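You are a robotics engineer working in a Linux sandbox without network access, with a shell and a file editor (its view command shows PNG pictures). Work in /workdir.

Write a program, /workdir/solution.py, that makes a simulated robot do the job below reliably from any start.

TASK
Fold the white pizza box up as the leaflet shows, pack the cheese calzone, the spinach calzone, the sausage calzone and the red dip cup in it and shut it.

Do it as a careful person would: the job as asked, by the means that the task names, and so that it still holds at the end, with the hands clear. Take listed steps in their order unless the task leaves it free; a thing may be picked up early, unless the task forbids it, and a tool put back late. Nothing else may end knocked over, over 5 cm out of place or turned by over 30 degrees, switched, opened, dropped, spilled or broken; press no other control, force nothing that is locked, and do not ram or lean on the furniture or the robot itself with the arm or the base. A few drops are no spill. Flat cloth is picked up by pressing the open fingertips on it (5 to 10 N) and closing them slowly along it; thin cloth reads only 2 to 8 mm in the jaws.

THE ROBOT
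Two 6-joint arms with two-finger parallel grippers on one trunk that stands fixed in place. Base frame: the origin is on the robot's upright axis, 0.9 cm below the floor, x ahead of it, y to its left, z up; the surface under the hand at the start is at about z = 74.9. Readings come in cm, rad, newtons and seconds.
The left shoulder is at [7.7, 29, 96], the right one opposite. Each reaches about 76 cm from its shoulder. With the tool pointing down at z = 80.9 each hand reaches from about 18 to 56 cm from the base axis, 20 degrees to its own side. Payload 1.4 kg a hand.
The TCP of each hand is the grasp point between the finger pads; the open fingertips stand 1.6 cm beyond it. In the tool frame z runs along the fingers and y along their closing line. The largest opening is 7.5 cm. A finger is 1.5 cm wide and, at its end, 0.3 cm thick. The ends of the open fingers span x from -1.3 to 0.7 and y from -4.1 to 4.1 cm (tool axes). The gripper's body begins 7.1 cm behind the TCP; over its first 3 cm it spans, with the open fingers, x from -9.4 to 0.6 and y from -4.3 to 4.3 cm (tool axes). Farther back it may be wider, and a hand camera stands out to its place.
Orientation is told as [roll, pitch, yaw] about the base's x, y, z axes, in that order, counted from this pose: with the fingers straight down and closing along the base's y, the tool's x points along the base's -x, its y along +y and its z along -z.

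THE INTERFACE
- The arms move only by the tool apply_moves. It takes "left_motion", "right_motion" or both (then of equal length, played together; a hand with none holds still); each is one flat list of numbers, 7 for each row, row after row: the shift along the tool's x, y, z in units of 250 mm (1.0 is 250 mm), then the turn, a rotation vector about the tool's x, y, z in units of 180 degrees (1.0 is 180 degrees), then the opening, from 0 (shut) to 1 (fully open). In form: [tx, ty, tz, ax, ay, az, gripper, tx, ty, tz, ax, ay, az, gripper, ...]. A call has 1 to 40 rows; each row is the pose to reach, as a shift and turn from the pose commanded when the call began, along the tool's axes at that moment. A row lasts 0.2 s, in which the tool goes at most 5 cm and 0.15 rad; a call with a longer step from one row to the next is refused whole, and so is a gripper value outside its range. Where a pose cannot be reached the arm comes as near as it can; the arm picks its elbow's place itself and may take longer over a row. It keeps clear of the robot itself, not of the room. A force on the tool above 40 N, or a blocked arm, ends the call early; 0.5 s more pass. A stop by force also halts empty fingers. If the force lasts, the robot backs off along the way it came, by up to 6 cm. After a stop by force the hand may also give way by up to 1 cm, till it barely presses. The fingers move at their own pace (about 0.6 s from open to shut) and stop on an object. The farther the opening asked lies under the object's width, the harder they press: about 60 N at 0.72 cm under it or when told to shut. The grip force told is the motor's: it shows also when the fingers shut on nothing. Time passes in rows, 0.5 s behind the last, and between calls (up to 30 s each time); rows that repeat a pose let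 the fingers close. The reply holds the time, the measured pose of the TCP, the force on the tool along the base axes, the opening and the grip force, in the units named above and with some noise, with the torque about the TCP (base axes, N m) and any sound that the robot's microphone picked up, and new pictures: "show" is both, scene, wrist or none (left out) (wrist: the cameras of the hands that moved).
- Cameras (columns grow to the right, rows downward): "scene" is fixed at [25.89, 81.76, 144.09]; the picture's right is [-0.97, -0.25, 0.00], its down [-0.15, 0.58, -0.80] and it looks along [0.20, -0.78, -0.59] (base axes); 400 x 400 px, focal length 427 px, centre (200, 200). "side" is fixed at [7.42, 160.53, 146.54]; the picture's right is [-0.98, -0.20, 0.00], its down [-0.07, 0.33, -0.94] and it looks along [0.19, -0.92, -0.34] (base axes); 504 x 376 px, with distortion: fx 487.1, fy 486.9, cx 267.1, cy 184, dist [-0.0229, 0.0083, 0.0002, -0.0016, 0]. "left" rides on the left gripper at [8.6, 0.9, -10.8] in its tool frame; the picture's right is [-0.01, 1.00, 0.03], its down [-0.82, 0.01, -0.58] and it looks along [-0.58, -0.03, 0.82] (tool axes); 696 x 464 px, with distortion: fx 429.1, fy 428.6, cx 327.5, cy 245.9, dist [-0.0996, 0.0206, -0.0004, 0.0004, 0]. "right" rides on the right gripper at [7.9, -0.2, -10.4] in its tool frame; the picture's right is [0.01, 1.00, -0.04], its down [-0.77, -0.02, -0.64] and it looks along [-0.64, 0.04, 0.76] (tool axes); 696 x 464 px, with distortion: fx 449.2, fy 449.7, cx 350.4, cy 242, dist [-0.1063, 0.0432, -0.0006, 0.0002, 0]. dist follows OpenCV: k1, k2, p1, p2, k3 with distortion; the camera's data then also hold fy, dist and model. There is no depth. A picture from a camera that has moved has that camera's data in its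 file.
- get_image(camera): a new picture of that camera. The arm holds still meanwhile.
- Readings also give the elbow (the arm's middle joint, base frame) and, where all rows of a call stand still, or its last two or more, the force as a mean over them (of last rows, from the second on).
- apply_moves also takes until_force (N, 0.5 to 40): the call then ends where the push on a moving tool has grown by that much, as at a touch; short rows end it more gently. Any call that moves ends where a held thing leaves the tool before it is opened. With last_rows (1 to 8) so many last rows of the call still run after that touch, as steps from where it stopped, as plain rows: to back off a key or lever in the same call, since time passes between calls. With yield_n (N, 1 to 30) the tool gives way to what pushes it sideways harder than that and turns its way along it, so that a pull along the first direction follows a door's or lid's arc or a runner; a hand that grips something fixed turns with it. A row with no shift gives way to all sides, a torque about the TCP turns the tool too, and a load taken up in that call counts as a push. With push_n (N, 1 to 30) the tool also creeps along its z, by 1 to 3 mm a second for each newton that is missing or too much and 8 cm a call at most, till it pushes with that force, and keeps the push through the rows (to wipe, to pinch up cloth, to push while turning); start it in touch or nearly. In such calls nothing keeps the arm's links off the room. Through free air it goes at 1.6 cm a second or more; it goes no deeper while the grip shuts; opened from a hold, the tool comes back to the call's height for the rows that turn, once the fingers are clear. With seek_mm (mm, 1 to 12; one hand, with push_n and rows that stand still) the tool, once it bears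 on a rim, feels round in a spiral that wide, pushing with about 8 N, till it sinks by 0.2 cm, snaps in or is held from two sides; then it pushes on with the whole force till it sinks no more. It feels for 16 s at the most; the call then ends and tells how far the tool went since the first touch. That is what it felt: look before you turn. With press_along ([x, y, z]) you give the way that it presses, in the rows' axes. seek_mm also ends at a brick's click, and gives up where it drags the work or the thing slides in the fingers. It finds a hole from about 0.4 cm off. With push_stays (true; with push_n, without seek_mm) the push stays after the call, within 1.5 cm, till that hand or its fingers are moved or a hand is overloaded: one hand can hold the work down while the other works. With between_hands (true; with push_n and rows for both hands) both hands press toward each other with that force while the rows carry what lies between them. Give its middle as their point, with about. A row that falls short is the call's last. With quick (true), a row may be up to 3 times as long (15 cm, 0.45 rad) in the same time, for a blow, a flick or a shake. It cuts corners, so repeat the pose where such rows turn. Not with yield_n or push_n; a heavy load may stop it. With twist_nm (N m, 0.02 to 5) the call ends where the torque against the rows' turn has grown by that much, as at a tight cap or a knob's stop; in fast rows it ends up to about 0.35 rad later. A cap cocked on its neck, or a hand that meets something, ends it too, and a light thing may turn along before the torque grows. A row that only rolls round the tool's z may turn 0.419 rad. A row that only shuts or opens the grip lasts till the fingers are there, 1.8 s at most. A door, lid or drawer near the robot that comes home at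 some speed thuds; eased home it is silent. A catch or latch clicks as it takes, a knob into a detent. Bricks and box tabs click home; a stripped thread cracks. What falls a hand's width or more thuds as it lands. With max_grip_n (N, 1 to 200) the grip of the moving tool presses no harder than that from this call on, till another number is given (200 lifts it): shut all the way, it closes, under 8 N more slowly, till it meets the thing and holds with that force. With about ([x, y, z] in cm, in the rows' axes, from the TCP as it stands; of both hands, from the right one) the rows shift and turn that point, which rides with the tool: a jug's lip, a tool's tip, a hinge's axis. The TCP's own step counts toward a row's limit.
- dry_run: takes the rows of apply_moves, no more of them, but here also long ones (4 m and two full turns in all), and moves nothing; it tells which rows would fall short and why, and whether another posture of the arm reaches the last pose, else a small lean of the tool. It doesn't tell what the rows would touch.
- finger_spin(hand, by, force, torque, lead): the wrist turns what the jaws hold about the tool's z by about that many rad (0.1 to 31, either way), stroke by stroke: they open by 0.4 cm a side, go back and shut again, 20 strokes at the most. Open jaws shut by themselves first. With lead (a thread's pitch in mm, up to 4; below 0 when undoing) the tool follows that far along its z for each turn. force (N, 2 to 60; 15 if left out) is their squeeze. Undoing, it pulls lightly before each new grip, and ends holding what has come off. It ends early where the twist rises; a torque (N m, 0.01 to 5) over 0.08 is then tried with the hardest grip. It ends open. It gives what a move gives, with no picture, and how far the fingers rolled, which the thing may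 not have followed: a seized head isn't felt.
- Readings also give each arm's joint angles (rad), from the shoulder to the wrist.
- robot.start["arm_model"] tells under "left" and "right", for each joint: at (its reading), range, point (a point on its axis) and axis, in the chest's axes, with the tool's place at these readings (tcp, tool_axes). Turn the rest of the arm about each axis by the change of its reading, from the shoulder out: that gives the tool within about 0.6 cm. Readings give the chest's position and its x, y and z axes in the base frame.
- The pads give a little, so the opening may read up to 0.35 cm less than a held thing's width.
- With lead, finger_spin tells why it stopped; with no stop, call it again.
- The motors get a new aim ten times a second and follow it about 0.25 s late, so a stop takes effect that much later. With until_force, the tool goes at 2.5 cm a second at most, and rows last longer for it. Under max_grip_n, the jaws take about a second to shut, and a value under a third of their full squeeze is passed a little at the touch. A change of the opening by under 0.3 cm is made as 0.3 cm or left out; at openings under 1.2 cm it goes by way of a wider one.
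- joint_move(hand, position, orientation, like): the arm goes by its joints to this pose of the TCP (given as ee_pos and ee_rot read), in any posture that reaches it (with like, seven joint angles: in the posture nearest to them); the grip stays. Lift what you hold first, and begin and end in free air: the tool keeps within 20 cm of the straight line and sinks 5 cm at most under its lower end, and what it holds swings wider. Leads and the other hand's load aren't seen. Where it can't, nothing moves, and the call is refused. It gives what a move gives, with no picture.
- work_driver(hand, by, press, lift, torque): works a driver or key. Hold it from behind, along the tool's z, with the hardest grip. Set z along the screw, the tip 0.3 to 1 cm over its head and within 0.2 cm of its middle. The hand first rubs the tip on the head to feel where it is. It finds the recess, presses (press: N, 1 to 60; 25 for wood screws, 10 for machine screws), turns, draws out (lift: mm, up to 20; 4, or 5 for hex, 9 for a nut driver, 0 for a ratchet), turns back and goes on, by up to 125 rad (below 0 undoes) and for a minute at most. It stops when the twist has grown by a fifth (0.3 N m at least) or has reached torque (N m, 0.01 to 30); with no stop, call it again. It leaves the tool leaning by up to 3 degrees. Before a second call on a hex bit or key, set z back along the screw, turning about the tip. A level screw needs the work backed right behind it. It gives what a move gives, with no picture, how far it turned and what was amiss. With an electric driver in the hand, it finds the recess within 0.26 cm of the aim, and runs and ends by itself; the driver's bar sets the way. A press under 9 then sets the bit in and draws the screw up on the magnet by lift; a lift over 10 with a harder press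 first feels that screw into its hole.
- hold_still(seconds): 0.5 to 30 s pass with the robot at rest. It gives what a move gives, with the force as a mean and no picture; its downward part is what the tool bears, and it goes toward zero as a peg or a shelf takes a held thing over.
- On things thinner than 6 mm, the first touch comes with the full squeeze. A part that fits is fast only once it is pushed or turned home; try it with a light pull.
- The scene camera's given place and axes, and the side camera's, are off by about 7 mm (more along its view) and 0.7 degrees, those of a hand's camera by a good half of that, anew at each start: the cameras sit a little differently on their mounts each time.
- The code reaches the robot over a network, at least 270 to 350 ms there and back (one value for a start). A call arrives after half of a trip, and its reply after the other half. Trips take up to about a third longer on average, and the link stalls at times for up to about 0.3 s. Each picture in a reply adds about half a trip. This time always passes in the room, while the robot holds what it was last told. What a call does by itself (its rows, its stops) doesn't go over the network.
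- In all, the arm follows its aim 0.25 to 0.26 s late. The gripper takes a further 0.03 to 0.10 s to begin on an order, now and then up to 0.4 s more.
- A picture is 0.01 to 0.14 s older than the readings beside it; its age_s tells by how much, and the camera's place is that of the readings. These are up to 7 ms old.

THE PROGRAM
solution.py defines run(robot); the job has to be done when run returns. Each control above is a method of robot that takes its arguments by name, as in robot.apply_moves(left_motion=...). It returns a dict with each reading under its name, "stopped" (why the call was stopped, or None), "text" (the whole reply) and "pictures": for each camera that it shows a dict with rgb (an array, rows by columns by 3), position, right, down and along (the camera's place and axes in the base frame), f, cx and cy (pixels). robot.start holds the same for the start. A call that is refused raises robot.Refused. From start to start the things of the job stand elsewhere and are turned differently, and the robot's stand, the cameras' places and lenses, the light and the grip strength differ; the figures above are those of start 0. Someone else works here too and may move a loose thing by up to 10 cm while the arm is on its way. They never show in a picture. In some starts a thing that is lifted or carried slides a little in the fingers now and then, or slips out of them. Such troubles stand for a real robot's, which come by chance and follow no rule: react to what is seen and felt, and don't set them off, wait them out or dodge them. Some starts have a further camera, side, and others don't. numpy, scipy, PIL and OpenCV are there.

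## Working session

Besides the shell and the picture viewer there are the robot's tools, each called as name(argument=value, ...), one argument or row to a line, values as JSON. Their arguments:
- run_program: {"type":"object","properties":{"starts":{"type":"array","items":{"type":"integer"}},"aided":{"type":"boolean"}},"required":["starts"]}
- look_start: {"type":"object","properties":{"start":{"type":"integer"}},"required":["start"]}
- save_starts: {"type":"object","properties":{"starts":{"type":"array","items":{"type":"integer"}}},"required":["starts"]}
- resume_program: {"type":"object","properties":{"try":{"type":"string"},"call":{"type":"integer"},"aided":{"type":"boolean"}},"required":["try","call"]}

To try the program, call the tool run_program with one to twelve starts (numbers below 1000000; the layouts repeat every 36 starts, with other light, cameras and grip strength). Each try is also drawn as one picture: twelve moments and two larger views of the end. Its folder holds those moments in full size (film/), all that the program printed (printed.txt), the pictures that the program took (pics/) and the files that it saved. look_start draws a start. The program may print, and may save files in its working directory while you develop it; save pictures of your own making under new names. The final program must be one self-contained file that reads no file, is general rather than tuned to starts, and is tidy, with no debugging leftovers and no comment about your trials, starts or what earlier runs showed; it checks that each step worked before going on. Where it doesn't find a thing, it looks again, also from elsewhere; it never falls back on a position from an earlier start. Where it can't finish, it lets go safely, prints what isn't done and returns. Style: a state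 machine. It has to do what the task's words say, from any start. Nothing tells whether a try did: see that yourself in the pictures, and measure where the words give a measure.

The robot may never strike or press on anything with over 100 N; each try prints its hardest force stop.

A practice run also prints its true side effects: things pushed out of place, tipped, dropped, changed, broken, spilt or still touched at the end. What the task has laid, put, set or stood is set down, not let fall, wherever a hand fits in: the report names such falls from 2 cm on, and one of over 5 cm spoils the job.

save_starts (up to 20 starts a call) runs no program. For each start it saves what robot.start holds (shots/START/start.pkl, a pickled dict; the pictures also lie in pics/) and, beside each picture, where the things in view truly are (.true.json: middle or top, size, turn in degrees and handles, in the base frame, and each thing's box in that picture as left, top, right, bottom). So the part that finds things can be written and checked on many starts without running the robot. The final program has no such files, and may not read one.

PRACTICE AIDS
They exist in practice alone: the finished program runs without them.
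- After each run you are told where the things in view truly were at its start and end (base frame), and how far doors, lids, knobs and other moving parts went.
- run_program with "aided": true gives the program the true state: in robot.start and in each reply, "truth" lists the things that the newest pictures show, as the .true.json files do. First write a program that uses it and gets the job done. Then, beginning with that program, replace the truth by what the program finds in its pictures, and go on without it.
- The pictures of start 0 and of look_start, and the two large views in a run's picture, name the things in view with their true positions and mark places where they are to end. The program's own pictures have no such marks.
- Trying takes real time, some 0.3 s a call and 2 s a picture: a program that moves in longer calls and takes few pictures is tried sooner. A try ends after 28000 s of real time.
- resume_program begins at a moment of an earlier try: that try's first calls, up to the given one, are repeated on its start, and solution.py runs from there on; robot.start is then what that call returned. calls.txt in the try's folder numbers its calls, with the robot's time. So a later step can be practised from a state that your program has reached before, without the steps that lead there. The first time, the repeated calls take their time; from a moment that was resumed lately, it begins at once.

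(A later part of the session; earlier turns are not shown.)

```bash
cd /workdir && cat dev/head.py dev/arm.py dev/plan.py
```

```text
"""Folds a pizza box from its flat blank, packs three calzones and a dip cup into it and shuts it.

Lengths are in cm and forces in N; creases and leans are in degrees, all other angles in rad. Poses are 4 x 4 matrices.
The box frame lies in the middle of the box's base, with y toward the lid. The state machine is at the end of the file.
"""
import collections
import contextlib
import copy
import enum
import functools
import itertools
import re

import cv2
import numpy as np
from scipy.optimize import least_squares
from scipy.spatial.distance import cdist
from scipy.spatial.transform import Rotation as Rot
class Fault(Exception):
    """A step did not go as planned."""


class Arm:
    """Moves one arm. Poses are true ones; the motors' friction and the reading's error are allowed for."""

    DEAD = np.array([0.0055, 0.0055, 0.0035, 0.018, 0.017, 0.013])
    SAG = np.array([0, 0.004, 0.0025, 0.001, 0, 0])
    STIFF = np.array([80.0, 80, 80, 15, 10, 10])

    def __init__(self, cell, name):
        self.cell, self.name = cell, name
        self.chain = Chain(name, cell.robot.start["arm_model"][name])
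        self.err = Errors(self.chain)
        self.offset = np.eye(4)
        self.trim = np.zeros((2, 6))
        self.burden = np.zeros((0, 4))
        self.update(cell.robot.start)
        self.grip = self.width / 7.5
        self.restart()

    def restart(self):
        self.cmd, self.goal = self.read.copy(), self.q.copy()
        self.way, self.load = np.zeros(6), np.zeros(6)

    def resync(self):
        """In free air, commands the present pose outright, as it is not sure where a failed move left the command."""
        T = self.read
        self.cell.call("joint_move", hand=self.name, position=T[:3, 3].tolist(), orientation=rpy_of(T).tolist(),
                       like=self.chain.reading(self.q).tolist())
        self.restart()
        self.cmd = T

    def resume(self):
        """A stop cancels the commands of both arms; one that was pressing takes its push up again."""
        before, self.cmd = self.cmd, self.read.copy()
        if self.load.any():
            self.send([between(self.cmd, before, 0.5), before])

    def accept(self):
        """Takes the place where the arm has got to as its goal."""
        self.goal = self.q.copy()

    def update(self, reply):
        if self.name + "_ee_pos" in reply:
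            self.read = pose_of(reply[self.name + "_ee_pos"], reply[self.name + "_ee_rot"])
            self.q = self.chain.ik(self.read)[0]
            self.width = reply[self.name + "_grip_width"]
            self.squeeze = reply[self.name + "_gripper_force"]
            self.force = np.array(reply[self.name + "_contact_force"])

    @property
    def other(self):
        return self.cell.arms["left" if self.name == "right" else "right"]

    def pose(self):
        return self.err.true(self.read) @ self.offset

    def target(self):
        return self.err.true(self.chain.fk(self.goal)) @ self.offset

    def reading(self, T):
        """What is read when the tool truly stands at T."""
        return self.err.read(T @ inv(self.offset))

    def solve(self, readings):
        """Joint angles for poses as they are read."""
        Q, room = self.chain.ik(readings)
        if room.min() < min(self.chain.ik(self.read)[1], 0) - 0.06:
            raise Fault(f"{self.name} arm: the pose is out of its range")
        return np.clip(Q, self.chain.low + 0.02, self.chain.high - 0.02)

    def spheres(self):
        return arm_spheres(self.chain, self.chain.ik(self.pose())[0], self.width)

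    def aims(self, Q, push=(0, 0, 0), spot=TIP):
        """Poses to command for these joint angles, so that the tool's spot pushes with that force."""
        out, before = [], self.load
        for k, q in enumerate(Q):
            way = np.clip(self.way + (q - self.goal) / 0.003, -1, 1)
            full = np.r_[push, cross(self.chain.fk(q)[:3, :3] @ spot, push)]
            load = before + (full - before) * min(1, (k + 1) / min(len(Q), 3))
            # The motors take up their friction over several rows, or the force read jumps.
            n = int(np.abs(way - self.way)[:3].max() / (0.6 if np.linalg.norm(push) > 10 else 1.1)) + 1
            for t in np.arange(1, n + 1) / n:
                p, w, f = (a + t * (b - a) for a, b in ((self.goal, q), (self.way, way), (self.load, load)))
                J = self.chain.jacobian(p)
                friction = w * (self.DEAD + 0.00055 * np.abs(J[2])) + ((1 - w) * self.trim[0] + (1 + w) * self.trim[1]) / 2
                out.append(self.chain.fk(p + friction - self.SAG + J.T @ f / 100 / self.STIFF))
            self.goal, self.way, self.load = q, way, load
        return out

    def join(self, aims):
        """Fills in aims where a step would be too long for one row."""
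        out = []
        for A, B in zip([self.cmd] + aims, aims):
            d, a = apart(A, B)
            n = int(max(d / 4.8, a / 0.145)) + 1
            out += [between(A, B, (i + 1) / n) for i in range(n)]
        return out

    def send(self, aims, width=None, hold=1, loose=False, **options):
        """Plays the aims. The opening goes to width (cm), or through a list of widths."""
        aims = self.join(aims + [aims[-1] if aims else self.cmd] * hold)
        grips = np.atleast_1d(self.grip if width is None else np.divide(width, 7.5))
        grips = np.interp(np.arange(len(aims)), np.linspace(0, max(len(aims) - hold - 1, 1), len(grips)), grips)
        show = options.pop("show", "none")
        for k in range(0, len(aims), 40):
            rows = []
            for T, self.grip in zip(aims[k:k + 40], grips[k:]):
                D = inv(self.cmd) @ T
                rows += [*(D[:3, 3] / 25), *(rotvec(D[:3, :3]) / np.pi), self.grip]
            reply = self.cell.call("apply_moves", **{self.name + "_motion": [float(v) for v in rows]},
                                   show=show if k + 40 >= len(aims) else "none", **options)
            passed, self.cmd = [self.cmd] + aims[k:], T
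            if reply["stopped"]:
                self.other.resume()
                if loose and "held thing left" in reply["stopped"]:
                    self.cmd = self.read.copy()
                    done = min(k + int(re.search(r"row (\d+)", reply["stopped"])[1]), len(aims) - 1)
                    return self.send(aims[done:], grips[done:] * 7.5, 0, loose, show=show, **options)
                self.restart()
                raise Fault(f"{self.name} arm: {reply['stopped']}")
            short = re.search(r"out of reach.*row (\d+): (.*?); short by ([\d.]+)", reply["text"])
            if short:
                A, B = passed[int(short[1]) - 1:][:2]
                self.cmd = between(B, A, min(1, float(short[3]) / (apart(A, B)[0] + 1e-6)))
                self.accept()
                raise Fault(f"{self.name} arm: {short[2]}")
        return reply

    def line(self, poses, step=1.5, turn=0.1, push=(0, 0, 0), spot=TIP, **options):
        """Straight lines through the poses."""
        path, A = [], self.chain.fk(self.goal)
        for T in np.reshape(poses, (-1, 4, 4)):
            B = self.reading(T)
            d, a = apart(A, B)
            n = int(max(d / step, a / turn) - 1e-6) + 1
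            path += [between(A, B, (i + 1) / n) for i in range(n)]
            A = B
        return self.send(self.aims(self.solve(np.array(path)), push, spot), **options)

    def through(self, poses, push, spots, widths=None, **options):
        """Goes on from where it has got to through close poses, each with its own spot and opening."""
        self.accept()
        aims, openings = [], [self.grip * 7.5]
        for k, (T, spot) in enumerate(zip(poses, spots)):
            more = self.aims([self.solve(self.reading(T))], push, spot)
            aims += more
            openings += openings[-1:] * (len(more) - 1) + [widths[k] if widths else openings[-1]]
        return self.send(aims, openings[1:], loose=True, **options)

    def nudge(self, way, step=1.5, **options):
        """A straight move from where the hand has got to."""
        self.accept()
        return self.line(shift(*way) @ self.pose(), step, **options)

    def bear(self, push, spot=TIP, rows=3, **options):
        """Pushes, where the hand has got to, with this force."""
        self.accept()
        return self.send(self.aims([self.goal] * rows, push, spot), loose=True, **options)

    def rise(self, height, aside=(0, 0, 0), **options):
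        """Ends any push and lifts the hand, toward the shoulder as far as its reach demands."""
        self.accept()
        T = self.pose()
        home = unit((self.chain.base - T[:3, 3]) * (1, 1, 0))
        ends = [shift(*(height * Z + aside + back * home)) @ T for back in (0, 1, 2, -1, 4, -3)]
        end = max(ends, key=lambda E: min(self.chain.ik(self.reading(E))[1], 0))
        return self.line([T] * (1 + self.load.any()) + [end], loose=True, **options)

    def jaws(self, width, rows=3, **options):
        return self.send([], width, rows, **options)

    def adapt(self, rate):
        """Learns each joint's friction, in the way that it last went, from how far it stayed short."""
        short = np.clip(self.goal - self.q, -0.02, 0.02) * (np.abs(self.way) > 0.9)
        self.trim[(self.way > 0).astype(int), range(6)] += rate * short

    def settle(self, within=0.15, tries=3):
        """In free air, takes out what the arm has stayed short of its goal."""
        for _ in range(tries):
            d, a = apart(self.read, self.chain.fk(self.goal))
            if d < within and a < 0.025:
                break
            self.adapt(0.7)
            short = self.goal - self.q
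            self.way = np.where(np.abs(short) > 0.003, np.sign(short), self.way)
            self.send(self.aims([self.goal]))

    def go(self, T, width=None, **options):
        """Goes to a pose through free air."""
        end = self.solve(self.reading(T))
        gap = self.cell.gauge(self, max(self.width, width or 0))
        self.trim *= 0.5
        Q = [q for a, b in self.route(self.goal, end, gap) for q in self.steps(a, b, 3.4, 0.115)]
        return self.send(self.aims(Q), width, **options)

    def steps(self, a, b, step, turn):
        T = self.chain.fk(np.linspace(a, b, 5))
        d, w = np.max([apart(A, B) for A, B in zip(T, T[1:])], 0) * 4
        return np.linspace(a, b, int(max(d / step, w / turn)) + 2)[1:]

    def route(self, start, end, gap):
        """Legs in joint space that keep clear of everything; the ends may lie closer than the rest."""
        ends = [(self.chain.fk(q), min(gap(q) - 0.3, 2.5)) for q in (start, end)]

        def clear(a, b):
            Q = self.steps(a, b, 1.5, 0.08)
            P = self.chain.fk(Q)[:, :3, 3]
            need = np.min([g + 0.2 * np.linalg.norm(P - T[:3, 3], axis=1) for T, g in ends], 0)
            return (gap(Q) > np.minimum(need, 2.5)).all()

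        def raised(q, T):
            ways = [T @ shift(0, 0, -back) for back in (0, 4)]
            Q, room = self.chain.ik(np.array([shift(0, 0, up) @ A for up in (5, 10) for A in ways]))
            return [p for p in Q[room > 0.05] if clear(q, p)]

        if clear(start, end):
            return [(start, end)]
        trees = [[[q]] + [[q, p] for p in raised(q, T)] for q, (T, _) in zip((start, end), ends)]
        for a in trees[0]:
            for b in trees[1]:
                if clear(a[-1], b[-1]):
                    return list(zip(a + b[::-1], (a + b[::-1])[1:]))
        rng = np.random.default_rng(0)
        for k in range(1500):
            target = np.clip(start + (end - start) * rng.random() + rng.normal(0, 0.6, 6),
                             self.chain.low + 0.1, self.chain.high - 0.1)
            joined = []
            for tree in trees[::1 if k % 2 else -1]:
                near = min(tree, key=lambda p: np.linalg.norm(p[-1] - target))
                if not joined:
                    target = near[-1] + (target - near[-1]) * min(1, 0.7 / np.linalg.norm(target - near[-1]))
                if self.chain.ik(self.chain.fk(target))[1] < 0.05 or not clear(near[-1], target):
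                    break
                tree.append(near + [target])
                joined.append(tree)
            if len(joined) == 2:
                nodes, legs = trees[0][-1] + trees[1][-1][-2::-1], []
                while len(nodes) > 1:
                    far = next(j for j in range(len(nodes) - 1, 0, -1) if j == 1 or clear(nodes[0], nodes[j]))
                    legs.append((nodes[0], nodes[far]))
                    nodes = nodes[far:]
                return legs
        raise Fault(f"{self.name} arm: no free way")
Choice = collections.namedtuple("Choice", "score arm key poses spheres blockers")
Plan = collections.namedtuple("Plan", "score work help")
NO_PLAN = Plan(-9.0, None, None)
# Where the weight of the blank acts, in the box frame.
WEIGHT = np.array([0.0, 8.5, 0.0])
# Orientations of the hand, by (tilt, direction of the tilt, turn about the fingers).
STANCES = {(t, a, s): rot(rz(a * DEG) @ Y * t * DEG) @ rz(s * DEG) @ DOWN
           for t in (0, 15, 30, 42) for a in range(0, 360, 45 if t else 360) for s in range(0, 360, 45)}


def upright(fore, flip):
    """Tool orientation in a crease's frame: closing across the crease, leaning along it."""
    return aim((0, 0, 0), (0, np.tan(fore * DEG), -1), (0, flip, 0))[:3, :3]


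def corner(R, y=0.0):
    """The lower corner of a fingertip, in the tool frame."""
    return np.array([0.6 if R[2, 0] < 0 else -0.6, y, 1.55])


def placed(R, place, y=0.0):
    return frame(R, place - R @ corner(R, y))


def leaning(fore, flip, roll, place, finger=0.0):
    """Pose, in a crease's frame, with the fingertip that stands so far outward at a place; and that fingertip."""
    U = upright(fore, flip)
    R, y = bent(roll)[:3, :3] @ U, np.sign(U[0, 1]) * finger
    return placed(R, np.asarray(place, float), y), corner(R, y)


class Ways:
    """The ways in which a hand can do something: for each key a cost and the poses passed, at these openings."""

    def __init__(self, keys, cost, poses, widths, touching=(), margin=1.0):
        self.keys = list(keys)
        self.cost = np.array([cost(*key) for key in self.keys], float)
        self.poses = np.array([poses(*key) for key in self.keys])
        self.widths, self.touching, self.margin = np.array(widths, float), touching, margin
        self.marks = []

    def resting(self, point, cost):
        """Adds a cost that depends on how far inside the table's edges a point of each way lies."""
        self.marks.append((np.array([point(*key) for key in self.keys]), cost))
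        return self

    def rank(self, cell, arm, B, tried=()):
        """The choices that this arm has with the box at B, the best first. What was tried before counts less."""
        cost = self.cost + sum(more(cell.inland(apply(B, points))) for points, more in self.marks)
        for name, key in tried:
            cost = cost + 0.25 * (name == arm.name) * np.mean(np.array(self.keys) == np.array(key), 1) ** 2
        P = B @ self.poses
        Q = arm.chain.ik(P)[0]
        room = arm.chain.ik(arm.err.roughly_read(P, Q))[1].min(1)
        smooth = np.abs(np.diff(Q, axis=1)).max((1, 2), initial=0) < 2
        ease = np.minimum(room / 0.35, 1)
        fit = np.nonzero(smooth & (room > 0.06) & (ease - cost > -0.4))[0]
        if not len(fit):
            return []
        S = arm_spheres(arm.chain, Q[fit], self.widths)
        bulk, sparse, S = S[:, :, BULK], S[:, :, SPARSE], S.reshape(len(fit), -1, 4)
        blocks = Blocks(cell.fixed() + [b for n, b in box_blocks(B, cell.ang).items()
                                        if n not in self.touching and b[0][2, 2] < 0.999])
        free = np.minimum((blocks.gap(bulk) - self.margin) / 2, (lowest(bulk) - cell.table - 0.6) / 1.2).min(1)
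        low = S[..., 2] - S[..., 3] < cell.table + 4
        hit = np.zeros((len(fit), len(cell.food)), bool)
        for k, food in enumerate(cell.food):
            hit[np.nonzero(low)[0][gap_between(S[low][:, None], food.spheres(cell.table)) < self.margin], k] = True
        score = np.minimum(ease[fit], free) - cost[fit] - 0.25 * hit.sum(1)
        return [Choice(score[k], arm, self.keys[fit[k]], self.poses[fit[k]], sparse[k],
                       list(itertools.compress(cell.food, hit[k]))) for k in np.argsort(-score) if free[k] > 0]

    def best(self, cell, *arms):
        choices = [choice for arm in arms for choice in self.rank(cell, arm, cell.B)[:1]]
        return max(choices, key=lambda choice: choice.score, default=None)


@functools.cache
def holds(*ys):
    """The ways to hold the blank down with shut fingers."""
    return Ways([(x, y, *stance) for x in (-6, 0, 6) for y in ys for stance in STANCES],
                lambda x, y, tilt, *_: 0.004 * tilt,
                lambda x, y, *stance: [placed(STANCES[stance], np.array([x, y, z])) for z in (CARD / 2, 6)],
                0).resting(lambda x, y, *_: (x, y, 0), lambda inland: 9 * (inland < 2))


def view(cell, arm, point, distance, width=0.0, slant=np.zeros(3)):
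    """A picture of a point from about this far above, slanting either way along a direction as far as the arm can."""
    mount = cell.mounts[arm.name]
    sight = unit(mount[:3, :3] @ (0, -0.22 if width else -0.28, 1))

    def cost(*stance):
        return 0.6 * min(np.linalg.norm(STANCES[stance] @ sight + unit(Z + s * slant)) for s in (1, -1))

    def poses(*stance):
        R = STANCES[stance]
        return [inv(cell.B) @ frame(R, point - R @ (mount[:3, 3] + distance * sight))]

    choice = Ways(STANCES, cost, poses, width, margin=2).best(cell, arm)
    if not choice:
        return []
    cell.park(arm.other)
    arm.go(cell.B @ choice.poses[0], width, show="wrist")
    return cell.fresh


def press(arm, T, force):
    """Lowers the fingertips to the pose T and presses them down."""
    arm.line([above(T, 1), T, above(T, -0.4)], step=1.2)
    arm.bear(-force * Z)


class Step:
    """A piece of work on the box, by one hand (ways) and perhaps with the help of the other (helps)."""

    ways = helps = swept = None
    STATION = (40.5, 15, 177)

    def __init__(self, cell, name):
        self.cell, self.name, self.C, self.changes = cell, name, crease(name, cell.ang), [name]
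        self.tried = cell.tried[type(self).__name__, name]

    @property
    def H(self):
        """The frame of the crease, in the base frame."""
        return self.cell.B @ self.C

    def mismatch(self, key, places):
        """The cost of the helping hand being at these places while the other works in this way."""
        return 0.0

    def plan(self, B, least=-1.0):
        """The best plan with the box at B, if its score is over the least."""
        best = NO_PLAN
        for arm in self.cell.arms.values():
            works = [w for w in self.ways.rank(self.cell, arm, B, self.tried)[:60] if w.score > max(least, best.score)]
            if works and not self.helps:
                best = Plan(works[0].score, works[0], None)
            helps = [h for h in self.helps.rank(self.cell, arm.other, B) if not h.blockers] if works and self.helps else []
            if not helps:
                continue
            scores = np.array([h.score for h in helps])
            places, spheres = np.array([h.poses[0, :3, 3] for h in helps]), np.array([h.spheres[0] for h in helps])
            if self.swept:
                scores -= 9 * (self.swept.gap(moved(inv(B), spheres)) < 1.5)
            for work in works:
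                both = np.minimum(scores, work.score) - self.mismatch(work.key, places)
                fit = np.nonzero(both > max(least, best.score + 0.02))[0]
                if len(fit):
                    gap = gap_between(spheres[fit], work.spheres.reshape(-1, 4))
                    both = np.where(gap > 4, np.minimum(both[fit], (gap - 4) / 4), -9)
                    k = (both + 0.001 * np.minimum(gap, 20)).argmax()
                    best = max(best, Plan(both[k], work, helps[fit[k]]), key=lambda plan: plan.score)
        return best

    def perform(self, plan):
        cell, arm = self.cell, plan.work.arm
        self.tried.append((arm.name, plan.work.key))
        cell.park(arm if plan.help else arm.other)
        if plan.help:
            self.hold(plan.help)
        self.work(arm, plan.work.key, plan)
        if plan.help:
            arm.other.rise(7)
        cell.box.loosen(0.6, 1.5)
        self.review(arm)

    def review(self, arm):
        """Finds out from two pictures how far the work has got."""
        cell = self.cell
        T, low, high = box_blocks(cell.B, cell.ang)[self.name]
        point = apply(T, (low + high) / 2)
        point += 3 * unit(cell.B[:3, 3] - point)
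        shots = [shot for slant in (0, 0.7) for shot in view(cell, arm, point, 36, slant=slant * self.H[:3, 0])
                 or view(cell, arm.other, point, 36, slant=slant * self.H[:3, 0])]
        cell.inspect(shots, self.changes)
        cell.watch(shots)

    def hold(self, choice):
        """The helping hand presses the blank down."""
        self.approach(choice.arm, choice.poses[1], 0)
        press(choice.arm, self.cell.B @ choice.poses[0], 20)
        self.cell.box.loosen(0.3, 0.5)

    def approach(self, arm, pose, width):
        """Goes to a pose over the box and checks there that it has not moved."""
        arm.go(self.cell.B @ pose, width, show="wrist")
        self.cell.confirm_box()


def handles(cell):
    return [n for n in ("side+", "side-") if cell.ang[n] > 55]


class Move(Step):
    """Slides the box toward a place by one of its raised sides. The grip also stands a leaning side upright."""

    def __init__(self, cell, side, target):
        super().__init__(cell, side)
        self.way = way = inv(cell.B) @ target

        def poses(tilt, flip, u, share):
            grip = self.C @ bent(-3) @ leaning(tilt * flip, flip, 0, (0, u, 2.5))[0]
            return [above(between(np.eye(4), way, t * share), z) @ grip for t, z in ((0, 6), (0, 0), (0.5, 0), (1, 0), (1, 6))]

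        self.ways = Ways(itertools.product(range(-40, 21, 10), (1, -1), (0, -3, 3), (1, 0.5)),
                         lambda tilt, flip, u, share: 0.005 * abs(tilt) + 0.02 * abs(u) + 1.2 * (1 - share),
                         poses, 4.5, PANELS)

    def work(self, arm, key, plan):
        cell, (hover, grip) = self.cell, plan.work.poses[:2]
        self.approach(arm, hover, 5)
        arm.line(cell.B @ grip, step=1)
        arm.settle(0.4)
        arm.jaws(0, 6, max_grip_n=35)
        if arm.width < 0.08:
            raise Fault("the side is not between the fingers")
        start, end = cell.B, between(cell.B, cell.B @ self.way, key[3])
        if apart(start, end)[0] > 0.1 or apart(start, end)[1] > 0.01:
            arm.line([above(between(start, end, t), 0.7) @ grip for t in np.linspace(0, 1, 6)] + [end @ grip], 1, 0.04)
        for food in cell.food:
            if in_box(cell, food):
                food.put(end @ inv(start) @ food.pose(0))
        cell.box.B = end
        cell.box.loosen(1.5, 4)
        arm.jaws(4, max_grip_n=200)
        arm.rise(7)
        self.tried.clear()


class Drag(Step):
    """Slides the blank toward a place, without turning it, by the fingertips pressed on it."""

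    def __init__(self, cell, target):
        super().__init__(cell, "back")
        self.changes = []
        way = apply(inv(cell.B) @ target, WEIGHT) - WEIGHT
        self.along = unit(way + 1e-6)
        self.way = way + 0.8 * self.along

        def cost(x, y, tilt, turn):
            arm = (x, y, 0) - WEIGHT
            return 0.06 * abs(cross(arm, self.along)[2]) - 0.01 * min(arm @ self.along, 0) + 0.004 * abs(tilt)

        def poses(x, y, tilt, turn):
            return [placed(rz(turn * DEG) @ rot(Y * tilt * DEG) @ DOWN, (x, y, z) + t * self.way)
                    for t, z in ((0, 6), (0, CARD / 2), (1, CARD / 2), (1, 6))]

        self.ways = Ways(itertools.product((0, -5, 5), (-2, 3, 8, 13, 19), range(-30, 31, 15), range(0, 360, 45)),
                         cost, poses, 7.5)
        for t in (0, 1):
            self.ways.resting(lambda x, y, *_: (x, y, 0) + t * self.way, lambda inland: 9 * (inland < 5))

    def work(self, arm, key, plan):
        cell = self.cell
        self.approach(arm, plan.work.poses[0], 7.5)
        press(arm, cell.B @ plan.work.poses[1], 14)
        start, R = arm.pose(), cell.B[:3, :3]
        arm.nudge(R @ self.way, 0.8, push=R @ self.along * 6 - 14 * Z, loose=True)
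        cell.box.B = shift(*(arm.pose() - start)[:3, 3] * (1, 1, 0) - R @ self.along * 0.8) @ cell.B
        cell.box.loosen(1.5, 5)
        arm.rise(8)


def in_box(cell, food):
    return np.abs(apply(inv(cell.B), np.r_[food.place, 0])[:2]).max() < 10


def outline_spheres(angles):
    """Small spheres along the edges of all panels, in the box frame."""
    rims = {n: np.r_[rim_points(PANELS[n][3], 2.5)[0], PANELS[n][3]] for n in PANELS}
    P = np.vstack([apply(T, np.c_[rims[n], np.zeros(len(rims[n]))]) for n, T in unfold(angles).items()])
    return np.c_[P, np.full(len(P), 0.1)]


def stations(cell, ideal, effort):
    """Poses at which the box could be worked on, as (cost, pose, food in the way), the cheapest first."""
    s = -np.sign(cell.B[0, 0])
    x, y, yaw = ideal[0], s * ideal[1], 90 + s * (ideal[2] - 90)

    def price(B):
        return 0.012 * np.hypot(B[0, 3] - x, B[1, 3] - y) + 0.006 * abs(wrap(yaw_of(B) - yaw * DEG)) / DEG

    yield price(cell.B), cell.B, []
    outline = outline_spheres(cell.ang)
    fixed, loose = Blocks(cell.fixed()), [f for f in cell.food if not in_box(cell, f)]
    turns = {k: yaw + 8 * k for k in range(-5, 6)} if handles(cell) else {0: yaw_of(cell.B) / DEG}
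    grid = [level(x + 2.5 * i, y + 3 * j, turns[k], cell.B[2, 3])
            for i, j, k in itertools.product(range(-4, 7), range(-5, 6), turns)
            if max(abs(i), abs(j), abs(k)) < 2 or (i + j + k) % 2 == 0]
    for B in sorted(grid, key=price):
        if cell.inland(apply(B, [WEIGHT, (0, 0, 0)])).min() < 6:
            continue
        swept = moved(np.array([between(cell.B, B, t) for t in np.linspace(0, 1, 9)]), outline)
        gaps = [fixed.gap(swept) - 1] + [gap_between(swept, f.spheres(cell.table)) for f in loose]
        close = [(gap[1:] < min(1.5, gap[0] - 0.2)).any() for gap in gaps]
        if not close[0]:
            yield price(B) + effort, B, list(itertools.compress(loose, close[1:]))


def best_station(cell, step, plan, effort):
    """Where to do a step that has this plan where the box is, if moving costs that effort; and what food is in the way."""
    best, budget = (-np.inf, None, None), 60
    for cost, B, blockers in stations(cell, step.STATION, effort):
        if 0.6 - cost < best[0] or budget == 0:
            break
        cost += 0.12 * len(blockers)
        if 0.6 - cost > best[0]:
            there = plan if B is cell.B else step.plan(B, max(best[0] + cost, -1))
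            budget -= best[0] > -np.inf
            if there.work and min(there.score, 0.6) - cost > best[0]:
                best = (min(there.score, 0.6) - cost, B, blockers + there.work.blockers)
    if best[1] is None:
        raise Fault(f"the {step.name} is out of reach")
    return best[1:]
```

```bash
cd /workdir && cat dev/lid.py dev/pack.py dev/job.py
```

```text
def lid_slope(cell):
    """The direction in which the lid's far edge lies from the back crease."""
    return cell.ang["back"] + 0.79 * cell.ang["lid"]


class LidStep(Step):
    """Work on the lid, while the other hand holds the base down between the food."""

    STATION = (40, 7, 178)

    def __init__(self, cell):
        super().__init__(cell, "lid")
        self.C = crease("back")
        food = moved(inv(cell.B), np.vstack([f.spheres(cell.table) for f in cell.food]))
        spots = np.array([[(x, y, CARD / 2, 0)] for x in np.arange(-6, 6.1, 0.5) for y in np.arange(-3, 1.1, 0.5)])
        self.spot = apply(inv(crease("front")), spots[gap_between(spots, food).argmax(), 0, :3])
        self.helps = Ways(itertools.product(range(-30, 31, 10), (1, -1)), lambda fore, flip: 0.005 * abs(fore),
                          self.helping, 0, family("back"), 0.2)

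    def helping(self, fore, flip):
        return [crease("front") @ leaning(fore, flip, -18, self.spot + z * Z)[0] for z in (0, 7)]

    def hold(self, choice):
        self.approach(choice.arm, choice.poses[-1], 0)
        T = self.cell.B @ choice.poses[-2]
        choice.arm.line(above(T, 3.5))
        choice.arm.settle(0.3)
        press(choice.arm, T, 14)


class LiftLid(LidStep):
    """Lifts the lid and the back wall by a wing, so that they stay high enough for a finger to get under them."""

    def __init__(self, cell):
        super().__init__(cell)
        self.ways = Ways(itertools.product((1, -1), (29, 26), (1, -1), (-20, 0), (0, 10, 20, 35)),
                         lambda wing, y, flip, first, last: 0.02 * (29 - y) + 0.004 * (first + 20) + 0.01 * (35 - last),
                         lambda *key: [above(self.pose(key, 0), 5)] + [self.pose(key, t) for t in (0, 0.5, 1)], 3.5, PANELS)

    def pose(self, key, share):
        name = "wing+" if key[0] > 0 else "wing-"
        place = apply(unfold({"back": share * (50 + key[4] / 2), name: 92})[name], (12.1 * key[0], key[1], 0))
        lean = np.interp(share, (0, 1), key[3:])
        return aim(place, (0, np.tan(lean * DEG), -1), (0, key[2], 0), np.array([0, 0, 0.8]))

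    def work(self, arm, key, plan):
        cell = self.cell
        self.approach(arm, plan.work.poses[0], 3.5)
        arm.line(cell.B @ self.pose(key, 0), step=1)
        arm.settle(0.3)
        arm.jaws(0, 6, max_grip_n=8)
        if arm.width < 0.08:
            raise Fault("the wing is not between the fingers")
        for a, b in ((0, 1), (1, 0.5)):
            arm.line([cell.B @ self.pose(key, t) for t in np.linspace(a, b, 10)[1:]], step=2.5, loose=True)
        arm.jaws(3.5, max_grip_n=200)
        arm.rise(0, -6 * arm.pose()[:3, 2])
        cell.ang["back"] = 16


class ShutLid(LidStep):
    """Swings the lid over with shut fingers, tucks its flap in with the other hand and presses it home.

    The hand's path is told by the lid's slope, the sum of the two creases' angles.
    """

    def __init__(self, cell):
        slope = lid_slope(cell)
        self.start = start = min(slope / 0.93, 135) - 15 * (slope > 45)
        super().__init__(cell)

        def poses(*key):
            return ([above(self.pose(key, start, 3), z) for z in (7, 0)]
                    + [self.pose(key, a) for a in (60, 100, 140, 183) if a > start])

        self.ways = Ways(itertools.product(range(-30, 31, 10), (1, -1), (-4, 0, 4), (13, 11.5, 10)),
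                         lambda fore, flip, u, reach: 0.004 * abs(fore) + 0.02 * abs(u) + 0.03 * (13 - reach),
                         poses, 0, PANELS)

    def helping(self, fore, flip):
        return ([self.tucking((fore, flip), *place) for place in ((1.5, 5.8), (-4, 7.5), (-0.5, 4))]
                + super().helping(fore, flip) * int(self.start < 100))

    def tucking(self, key, depth, height):
        return crease("front") @ leaning(*key, -40, (-depth, 0, height))[0]

    def pose(self, key, angle, out=0.0):
        lean, back = np.interp(angle, (100, 180), (40, 15)), min(0.8 * angle, 90)
        # The fingers rub down the upright lid as they push it, which keeps the box from tipping.
        reach = np.interp(angle, (70, 100, 150), (15.8, key[3] + 3, key[3]))
        P = bent(back) @ shift(5.3, 0, 0) @ bent(angle - back)
        p = apply(P, (reach, 0, -0.3))
        if angle < 95 - lean:
            edge, along = apply(P, (20.3, 0, -0.3)), bent(95 - lean)[:3, 0]
            p = edge - along * min(20.3 - reach, edge[2] / along[2] - np.clip(edge[2] - 1.5, 0, 1))
        return self.C @ leaning(key[0], key[1], -lean, p + (out, key[2], 0))[0]

    def follow(self, arm, key, start, end, step=2.5, force=0.0):
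        angles = np.linspace(start, end, int(abs(end - start) / 5) + 2)[1:]
        arm.accept()
        arm.line([self.cell.B @ self.pose(key, a) for a in angles], step, push=-force * Z)

    def hold(self, choice):
        if self.start < 100:
            super().hold(choice)

    def work(self, arm, key, plan):
        cell, helper = self.cell, arm.other
        self.approach(arm, plan.work.poses[0], 0)
        self.get_under(arm, key)
        if self.start < 100:
            self.follow(arm, key, self.start, 105)
            helper.rise(0, -9 * helper.pose()[:3, 2])
            cell.ang.update(back=80, lid=25)
        helper.go(cell.B @ plan.help.poses[1], 0)
        helper.line([cell.B @ self.tucking(plan.help.key, depth, 4) for depth in (-2, -0.5)], step=1)
        self.follow(arm, key, max(self.start, 105), 150, 1.5)
        helper.line([cell.B @ self.tucking(plan.help.key, *place) for place in ((-3, 4.5), (-4, 7.5))])
        helper.settle(0.3)
        self.follow(arm, key, 150, 166, 1.2)
        cell.ang.update(back=90, lid=74)
        self.tuck(arm, key, plan.help.key)
        for angle in (177, 180, 183):
            self.follow(arm, key, angle - 3, angle, 0.4, 4)
        arm.bear(-15 * Z)
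        self.follow(arm, key, 180, 135)
        cell.box.loosen(1, 2)

    def get_under(self, arm, key):
        """Brings the fingertips under the lid's far edge, along the table if that is low."""
        cell, out = self.cell, self.H[:3, 0]
        T = cell.B @ self.pose(key, self.start, 3)
        tip = apply(T, corner(T[:3, :3]))
        on_table = tip[2] < cell.table + 0.6 and cell.inland(tip) > 1
        arm.line(above(T, 2 * on_table))
        arm.settle(0.3)
        if on_table:
            touch_down(arm, above(T, cell.table - tip[2]), TIP)
            arm.nudge(0.3 * Z)
        arm.line(shift(*-3 * out) @ arm.target(), 0.5)

    def tuck(self, arm, key, grip):
        """The other hand pushes the flap in over the front wall and goes down with it."""
        helper, B = arm.other, self.cell.B
        for height, start, end in ((7.5, 166, 168), (6.6, 168, 172), (5.8, 172, 175)):
            helper.line(B @ self.tucking(grip, 1.3, height), step=0.5, push=4 * B[:3, 1])
            self.follow(arm, key, start, end, 0.4, 4 * (end > 170))
        helper.line([B @ self.tucking(grip, depth, 6.6) for depth in (0, -4)])
# Places in the box (x, y, turn). At each, the inner finger comes down beside the end of the one before it.
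SLOTS = [(-3.1, -5.0, 0), (5.1, -3.1, 90), (3.1, 5.5, 180), (-5.1, 3.3, 270)]


@functools.cache
def grasps(kind):
    """Poses of the hand in the frame of a piece of food, with their costs."""
    if kind == "cup":
        choices = itertools.product(range(0, 360, 20), [0], range(-45, 41, 5), (0, -5, 5), [0])
    else:
        choices = itertools.product((0, 180), (0, -12, 12, -24, 24), range(-45, 41, 5), (0, -5, 5), (0, -1.5, 1.5))
    out, hand = {}, hand_spheres(7.5)
    for turn, skew, tilt, cant, along in choices:
        R = rz((turn + skew) * DEG) @ rot(X * cant * DEG) @ rot(Y * tilt * DEG) @ DOWN
        low = hand[:, :3] @ R[2] - hand[:, 3]
        if low[hand[:, 2] < -2.5].min() > low.min() + 0.4:
            T = frame(R, (along - 0.9 * R[0, 2], -0.9 * R[1, 2], 0.3 - low.min()))
            out[turn, skew, tilt, cant, along] = T, 0.012 * abs(skew) + 0.004 * abs(tilt) + 0.05 * abs(cant) + 0.1 * abs(along)
    return out


def slot_of(cell, food):
    """The nearest place in the box, and how far off it the food lies."""
    off = np.linalg.norm(np.array(SLOTS)[:, :2] - apply(inv(cell.B), np.r_[food.place, 0])[:2], axis=1)
    return off.argmin(), off.min()


def packed(cell, food):
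    """Whether a piece of food lies in the box, clear of where the lid's wings and flap come down."""
    S = moved(inv(cell.B), food.spheres(0))
    return (np.abs(S[:, :2] - (0, 0.3)).max(1) + S[:, 3]).max() < 9.4


def slot_targets(cell, food):
    """The free places in the box, as (cost, pose in the box frame)."""
    taken = {slot_of(cell, f)[0] for f in cell.food if f is not food and in_box(cell, f)}
    if food.kind == "cup":
        return [(0, level(*slot, CARD / 2) @ level(-2, 0, turn))
                for k, slot in enumerate(SLOTS) if k not in taken for turn in range(0, 360, 30)]
    return [((0.1 + 0.15 * flipped) * ((k + 1) % 4 not in taken), level(*slot, CARD / 2) @ level(0, 0, 180 * flipped))
            for k, slot in enumerate(SLOTS) if k not in taken for flipped in (0, 1)]


def lid_targets():
    """Places on the open lid, where food can be taken up again with another grasp or by the other hand."""
    return [(0.001 * abs(turn % 180 - 90), level(0, y, turn, CARD / 2)) for y in (21, 25) for turn in range(0, 360, 30)]


def aside_targets(cell, food, station):
    """Free places on the table, out of the way of the box as it goes to a station and is worked on there."""
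    swept = moved(np.array([between(cell.B, station, t) for t in (0, 0.5, 1)]), outline_spheres({})).reshape(-1, 4)
    others = np.vstack([f.spheres(cell.table) for f in cell.food if f is not food] + [swept[:1]])
    poses = np.array([level(x, y, turn, cell.table) for x in range(24, 60, 3) for y in range(-51, 61, 3)
                      for turn in range(0, 180, 30) if np.hypot(*food.place - (x, y)) < 45])
    S = moved(poses, BODY[food.kind][::2])
    on_blank = Blocks(list(box_blocks(station, {}).values()) + list(box_blocks(cell.B, {}).values())).gap(S)
    free = np.min([on_blank - 3, gap_between(S, swept) - 2, gap_between(S, others) - 3,
                   Blocks([cell.leaflet]).gap(S) - 8, cell.inland(S[..., :3]).min(1) - 4], 0)
    reach = np.min([np.linalg.norm(poses[:, :2, 3] - arm.chain.base[:2], axis=1) for arm in cell.arms.values()], 0)
    cost = 0.04 * np.maximum(8 - on_blank, 0) + 0.03 * np.maximum(np.abs(reach - 37) - 7, 0)
    cost += 0.002 * np.linalg.norm(poses[:, :2, 3] - food.place, axis=1)
    return [(cost[k], inv(cell.B) @ poses[k] @ level(0, 0, turn))
            for k in [k for k in np.argsort(cost) if free[k] > 0][:90] for turn in (0, 180)]


class Carry:
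    """Takes a piece of food to the best of some targets, each given as (cost, pose in the box frame)."""

    LOOK = shift(3, 0, -9)
    changes = ()

    def __init__(self, cell, food, targets):
        self.cell, self.food, self.targets = cell, food, targets
        self.tried = cell.tried[food]
        self.score, self.choice = -9.0, None
        self.plan(cell.arms.values())

    def plan(self, arms):
        cell, table, self.score, self.choice = copy.copy(self.cell), grasps(self.food.kind), -9.0, None
        cell.food = [f for f in cell.food if f is not self.food]
        source = inv(cell.B) @ self.food.pose(cell.table)
        picks = Ways(table, lambda *key: table[key][1],
                     lambda *key: [source @ T for T in (table[key][0] @ self.LOOK, table[key][0], above(table[key][0], 8))],
                     7.5, margin=-0.5 if in_box(cell, self.food) else 0.3)
        for arm in arms if self.targets else ():
            found = {pick.key: pick for pick in picks.rank(cell, arm, cell.B, self.tried) if not pick.blockers}
            found = dict(itertools.islice(found.items(), 2000 // len(self.targets) + 1))
            puts = found and Ways([(*key, n) for key in found for n in range(len(self.targets))],
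                                  lambda *key: 1 - found[key[:-1]].score + self.targets[key[-1]][0],
                                  lambda *key: [above(self.targets[key[-1]][1], z) @ table[key[:-1]][0] for z in (8, 0)],
                                  6, margin=-1).rank(cell, arm, cell.B)
            if puts and puts[0].score > self.score:
                self.score, self.choice = puts[0].score, puts[0]

    def perform(self):
        cell, food, arm = self.cell, self.food, self.choice.arm
        cell.park(arm.other)
        grasp, expected = grasps(food.kind)[self.choice.key[:-1]][0], food.pose(cell.table)
        arm.go(expected @ grasp @ self.LOOK, 7.5, show="wrist")
        food.doubt += 1
        cell.watch()
        if food.kind == "cup":
            food.yaw = yaw_of(expected)
        distance, angle = apart(food.pose(cell.table), expected)
        if food in cell.food and distance < 2 and angle < 0.2:
            self.tried.append((arm.name, self.choice.key[:-1]))
            self.put(arm, self.pick(arm, grasp))

    def pick(self, arm, grasp):
        """Takes the food low down with a light grip; gives the hand's pose in the food's frame."""
        cell, food = self.cell, self.food
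        T = food.pose(cell.table) @ grasp
        arm.line(above(T, 3.2))
        arm.settle(0.2)
        arm.line(above(T, 0.3), step=0.8)
        arm.settle(0.2)
        touch_down(arm, T, TIP)
        floor = lowest(moved(arm.pose(), finger_spheres(7.5))) + 0.1
        arm.line(food.pose(floor) @ grasp)
        arm.jaws(0, 8, max_grip_n=4)
        if not 3.2 < arm.width < 6.3:
            raise Fault(f"the {food.kind} is not between the fingers")
        held = inv(food.pose(floor)) @ arm.pose()
        held[:2, 3] += held[:2, 1] * ((grasp - held)[:2, 3] @ held[:2, 1])
        cell.food.remove(food)
        arm.burden = moved(inv(held), BODY[food.kind])
        arm.line(above(T, 8), step=1)
        return held

    def put(self, arm, held):
        cell, food, target = self.cell, self.food, self.targets[self.choice.key[-1]][1]
        arm.go(cell.B @ above(target, 8) @ held)
        arm.settle(0.4)
        arm.line(cell.B @ target @ held, step=0.8)
        arm.settle(0.3, 2)
        arm.jaws(min(7.5, arm.width + 1.2), max_grip_n=200, loose=True)
        food.put(arm.pose() @ inv(held))
        cell.food.append(food)
        arm.burden = arm.burden[:0]
        self.tried.clear()
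        arm.rise(9, show="wrist")
        cell.watch()
def overview(cell, point, distance):
    """Pictures of a point by both hands in turn."""
    return [shot for arm in cell.arms.values() for shot in view(cell, arm, point, distance)]


def look_round(cell, aside=0.0):
    """Pictures of all of the table that the hands can reach."""
    shots = []
    for arm in cell.arms.values():
        for x, y, distance in ((32, 12, 45), (66, 4, 55), (58, 42, 48), (36, 52, 45)):
            shots += view(cell, arm, np.array([x + aside / 2, (y + aside) * SIDE[arm.name], cell.table]), distance, 7.5)
        cell.park(arm)
    return shots + [cell.snap("scene")]


def calibrate(cell, arm, shots):
    """Learns the errors of an arm, its camera and its fingers from views of the blank with the hand turned all ways."""
    shots = [s for s in shots if s.camera == arm.name]
    cell.park(arm.other)
    for k, (height, turns) in enumerate(((15, (0, 180)), (11, (90, 270)), (12, (45, 135, 225, 315)),
                                         (5, (0, 180)), (5, (90, 270)))):
        choice = Ways(itertools.product((0, 15), turns, (-8, 12, 20) if k < 3 else (0, 5)),
                      lambda tilt, turn, y: 0.01 * tilt + 0.01 * abs(y - 3),
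                      lambda tilt, turn, y: [placed(rot(Y * -tilt * DEG) @ rz(turn * DEG) @ DOWN, np.array([0, y, height]))],
                      7.5).best(cell, arm)
        if choice:
            arm.go(cell.B @ choice.poses[0], 7.5, show="wrist")
            shots += cell.fresh
            cell.confirm_box()
        offset = tool_offset(shots) if k >= 2 else None
        if offset is not None:
            arm.offset = offset
            return


def release(cell, arm):
    """Sets down or lets go what the hand holds and lifts it clear; each move is made as far as it will go."""
    with contextlib.suppress(Fault):
        if len(arm.burden) and arm.width > 3:
            arm.nudge(-Z * (lowest(moved(arm.pose(), arm.burden)) - cell.table - CARD), 0.8, loose=True)
        arm.bear((0, 0, 0), rows=2)
    arm.burden = arm.burden[:0]
    with contextlib.suppress(Fault):
        arm.jaws(min(7.5, arm.width + 1.5 * (arm.width > 0.08)), max_grip_n=200, loose=True)
    away = unit((arm.pose() - arm.other.pose())[:3, 3] * (1, 1, 0))
    for aside in (0 * away, 3 * away, 3 * X, 3 * Y * SIDE[arm.name]):
        height = lowest(arm.spheres()) - cell.table
        if height < 8:
            with contextlib.suppress(Fault):
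                arm.rise(10 - height, aside)


def release_both(cell):
    """Frees the hands, the upper one first, as the lower one may be holding the blank in place."""
    arms = sorted(cell.arms.values(), key=lambda arm: -arm.pose()[2, 3])
    for arm in arms:
        release(cell, arm)
    for arm in arms:
        with contextlib.suppress(cell.robot.Refused):
            arm.resync()


def easiest(steps):
    """The step that is done best where the box lies, and its plan."""
    return max(((step, step.plan(step.cell.B)) for step in steps), key=lambda pair: pair[1].score, default=(None, NO_PLAN))


class State(enum.Enum):
    SURVEY = "find the box"
    SIDES = "fold the sides up"
    EARS = "fold the ears in"
    FRONT = "roll the front wall over the ears"
    FLAPS = "fold the lid's wings and flap"
    PACK = "pack the food"
    SHUT = "shut the lid"
    CHECK = "check the shut box"
    FIND_FOOD = "look for the food"
    RECOVER = "let go and look again"
    GIVE_UP = "give up"
    DONE = "done"


class Job:
    """The state machine. A visit to a state does one piece of what the measured box still lacks."""

    STAGES = list(State)[:8]
    VISITS = {State.SURVEY: 4, State.SIDES: 28, State.EARS: 28, State.FRONT: 10, State.FLAPS: 32, State.PACK: 28,
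              State.SHUT: 16, State.CHECK: 5, State.FIND_FOOD: 12, State.RECOVER: 40, State.GIVE_UP: 1}
    # How far each panel is bent so that it springs back to about upright, and the least angle that will do.
    BENDS = {"side": (174, 80), "front ear": (148, 70), "back ear": (165, 84), "wing": (170, 80), "flap": (153, 68)}

    def __init__(self, robot):
        self.cell = Cell(robot)
        self.first = self.cell.fresh
        self.state = self.stage = State.SURVEY
        self.visits = collections.Counter()
        self.step, self.moves, self.trouble = None, [], "it did not work in several tries"

    def run(self):
        while self.state is not State.DONE:
            self.state = self.visit(self.state)

    def visit(self, state):
        self.visits[state] += 1
        if state in self.STAGES:
            self.stage, self.step = state, None
        if self.visits[state] > self.VISITS[state]:
            return State.GIVE_UP
        try:
            return getattr(self, state.name.lower())()
        except (Fault, self.cell.robot.Refused) as fault:
            self.trouble = str(fault)
            return State.RECOVER

    def survey(self):
        cell = self.cell
        shots = look_round(cell, 4 * (self.visits[State.SURVEY] - 1))
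        middle = sorted(shots[:-1], key=lambda s: abs(s.on_level(s.size / 2, cell.table)[0, 1]))[:4]
        cell.find_box(shots[-1:] + middle + self.first, 26, 180)
        blank = [(T, low - 0.8, high + 0.8) for T, low, high in box_blocks(cell.B, cell.ang).values()]
        shots, self.first = self.first + shots, []
        for arm in (None, *cell.arms.values()):
            if arm:
                calibrate(cell, arm, shots)
            for shot in shots:
                cell.box.place(shot)
            *cell.edges, foot = find_edges([Map(shot, cell.table, blank) for shot in shots], cell.B[:2, 3])
            cell.leaflet = (above(foot, cell.table), (0, -22, 0), (20, 22, 27))
        cell.watch(shots)
        return State.SIDES

    def find_food(self):
        self.cell.watch(look_round(self.cell, (0, 7, -7)[self.visits[State.FIND_FOOD] % 3]))
        return self.stage

    def lacking(self, *kinds):
        """The next step for each panel of these kinds that does not stand yet."""
        cell, steps = self.cell, []
        for name in PANELS:
            kind = name.rstrip("+-")
            if kind not in kinds:
                continue
            bend = Ear if "ear" in kind else Sweep
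            (top, least), tries = self.BENDS[kind], min(len(cell.tried[bend.__name__, name]), 3)
            if cell.ang[name] < 8 and bend is Sweep:
                steps.append(Pinch(cell, name))
            elif cell.ang[name] < least - 5 * max(tries - 1, 0):
                steps.append(bend(cell, name, min(top + 4 * tries, max(top + 4, 172))))
        return steps

    def advance(self, steps):
        """Does the easiest of the steps, or the next thing that brings the box to a place where it can be done."""
        cell = self.cell
        if cell.food_missing():
            return State.FIND_FOOD
        step, plan = easiest(steps)
        station, blockers = best_station(cell, step, plan, 0.2 + 0.15 * len(self.moves))
        if blockers:
            return self.carry([Carry(cell, blockers[0], aside_targets(cell, blockers[0], station))])
        if station is not cell.B:
            step, plan = easiest([Move(cell, wall, station) for wall in handles(cell)])
            if not plan.work:
                step, plan = easiest([Drag(cell, station)])
            if not plan.work:
                raise Fault("the box cannot be moved")
        self.step, self.moves = step, self.moves + [step.name] if isinstance(step, (Move, Drag)) else []
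        step.perform(plan)
        return self.stage

    def carry(self, carries):
        self.step = max(carries, key=lambda carry: carry.score)
        if not self.step.choice:
            raise Fault(f"a {self.step.food.kind} is out of reach")
        self.step.perform()
        return self.stage

    def sides(self):
        steps = self.lacking("side")
        return self.advance(steps) if steps else State.EARS

    def leaning_sides(self, low, high):
        """The steps that stand the sides up whose angles lie beyond these bounds."""
        cell = self.cell
        return [Move(cell, name, cell.B) for name in handles(cell) if not low < cell.ang[name] < high and name not in self.moves]

    def ears(self):
        # The inner wall's edge is lifted first: afterwards the ears would be in the hand's way.
        if apply(unfold(self.cell.ang)["inner"], (0, -21.9, 0))[2] < 0.75:
            return self.advance([Pinch(self.cell, "inner")])
        steps = self.lacking("front ear", "back ear")
        # The ears of a side that leans inward would jam on the base.
        return self.advance(self.leaning_sides(72, 91.5) or steps) if steps else State.FRONT

    def front(self):
        cell = self.cell
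        if cell.box.latched:
            return State.FLAPS if cell.clicks >= 2 or len(cell.tried["Latch", "front"]) > 1 else self.advance([Latch(cell)])
        # The ears of a side that leans outward stand too high for the inner wall.
        return self.advance(self.leaning_sides(83, 100) or [Roll(cell)])

    def flaps(self):
        steps = self.lacking("wing") or self.lacking("flap")
        return self.advance(steps) if steps else State.PACK

    def pack(self):
        cell = self.cell
        if cell.food_missing():
            return State.FIND_FOOD
        loose = [food for food in cell.food if not packed(cell, food)]
        if not loose:
            return State.SHUT
        carries = [Carry(cell, food, slot_targets(cell, food)) for food in loose]
        if max(carry.score for carry in carries) < 0.3:
            on_lid = [f for f in loose if np.linalg.norm(f.place - apply(cell.B, (0, 23, 0))[:2]) < 8]
            carries += [Carry(cell, food, [(cost + 0.3, T) for cost, T in lid_targets()]) for food in loose if not on_lid]
        return self.carry(carries)

    def shut(self):
        cell = self.cell
        if cell.ang["lid"] > 84:
            return State.CHECK
        lifted = lid_slope(cell) > 4 or len(cell.tried["LiftLid", "lid"]) > 2 * len(cell.tried["ShutLid", "lid"]) + (lid_slope(cell) < 1)
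        return self.advance([ShutLid(cell) if lifted else LiftLid(cell)])

    def check(self):
        cell = self.cell
        cell.box.loosen(1, 2)
        cell.inspect(overview(cell, apply(cell.B, (0, -5, 5)), 36), ["lid"])
        cell.park(*cell.arms.values())
        return State.DONE if cell.ang["lid"] > 84 else State.SHUT

    def recover(self):
        cell = self.cell
        release_both(cell)
        if self.stage is not State.SURVEY:
            shots = overview(cell, apply(cell.B, (0, 5, 0)), 44)
            cell.park(*cell.arms.values())
            scene = cell.snap("scene")
            cell.find_box([scene] + shots, 15, 45)
            cell.inspect(shots, self.step.changes if self.step else [])
            cell.watch([scene] + shots)
        return self.stage

    def give_up(self):
        try:
            release_both(self.cell)
            self.cell.park(*self.cell.arms.values())
        except (Fault, self.cell.robot.Refused) as fault:
            print(f"The hands could not be drawn clear: {fault}")
        left = ", ".join(stage.value for stage in self.STAGES[self.STAGES.index(self.stage):])
        print(f"Not done: {left}. Last trouble: {self.trouble}.")
        return State.DONE


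def run(robot):
    Job(robot).run()
```

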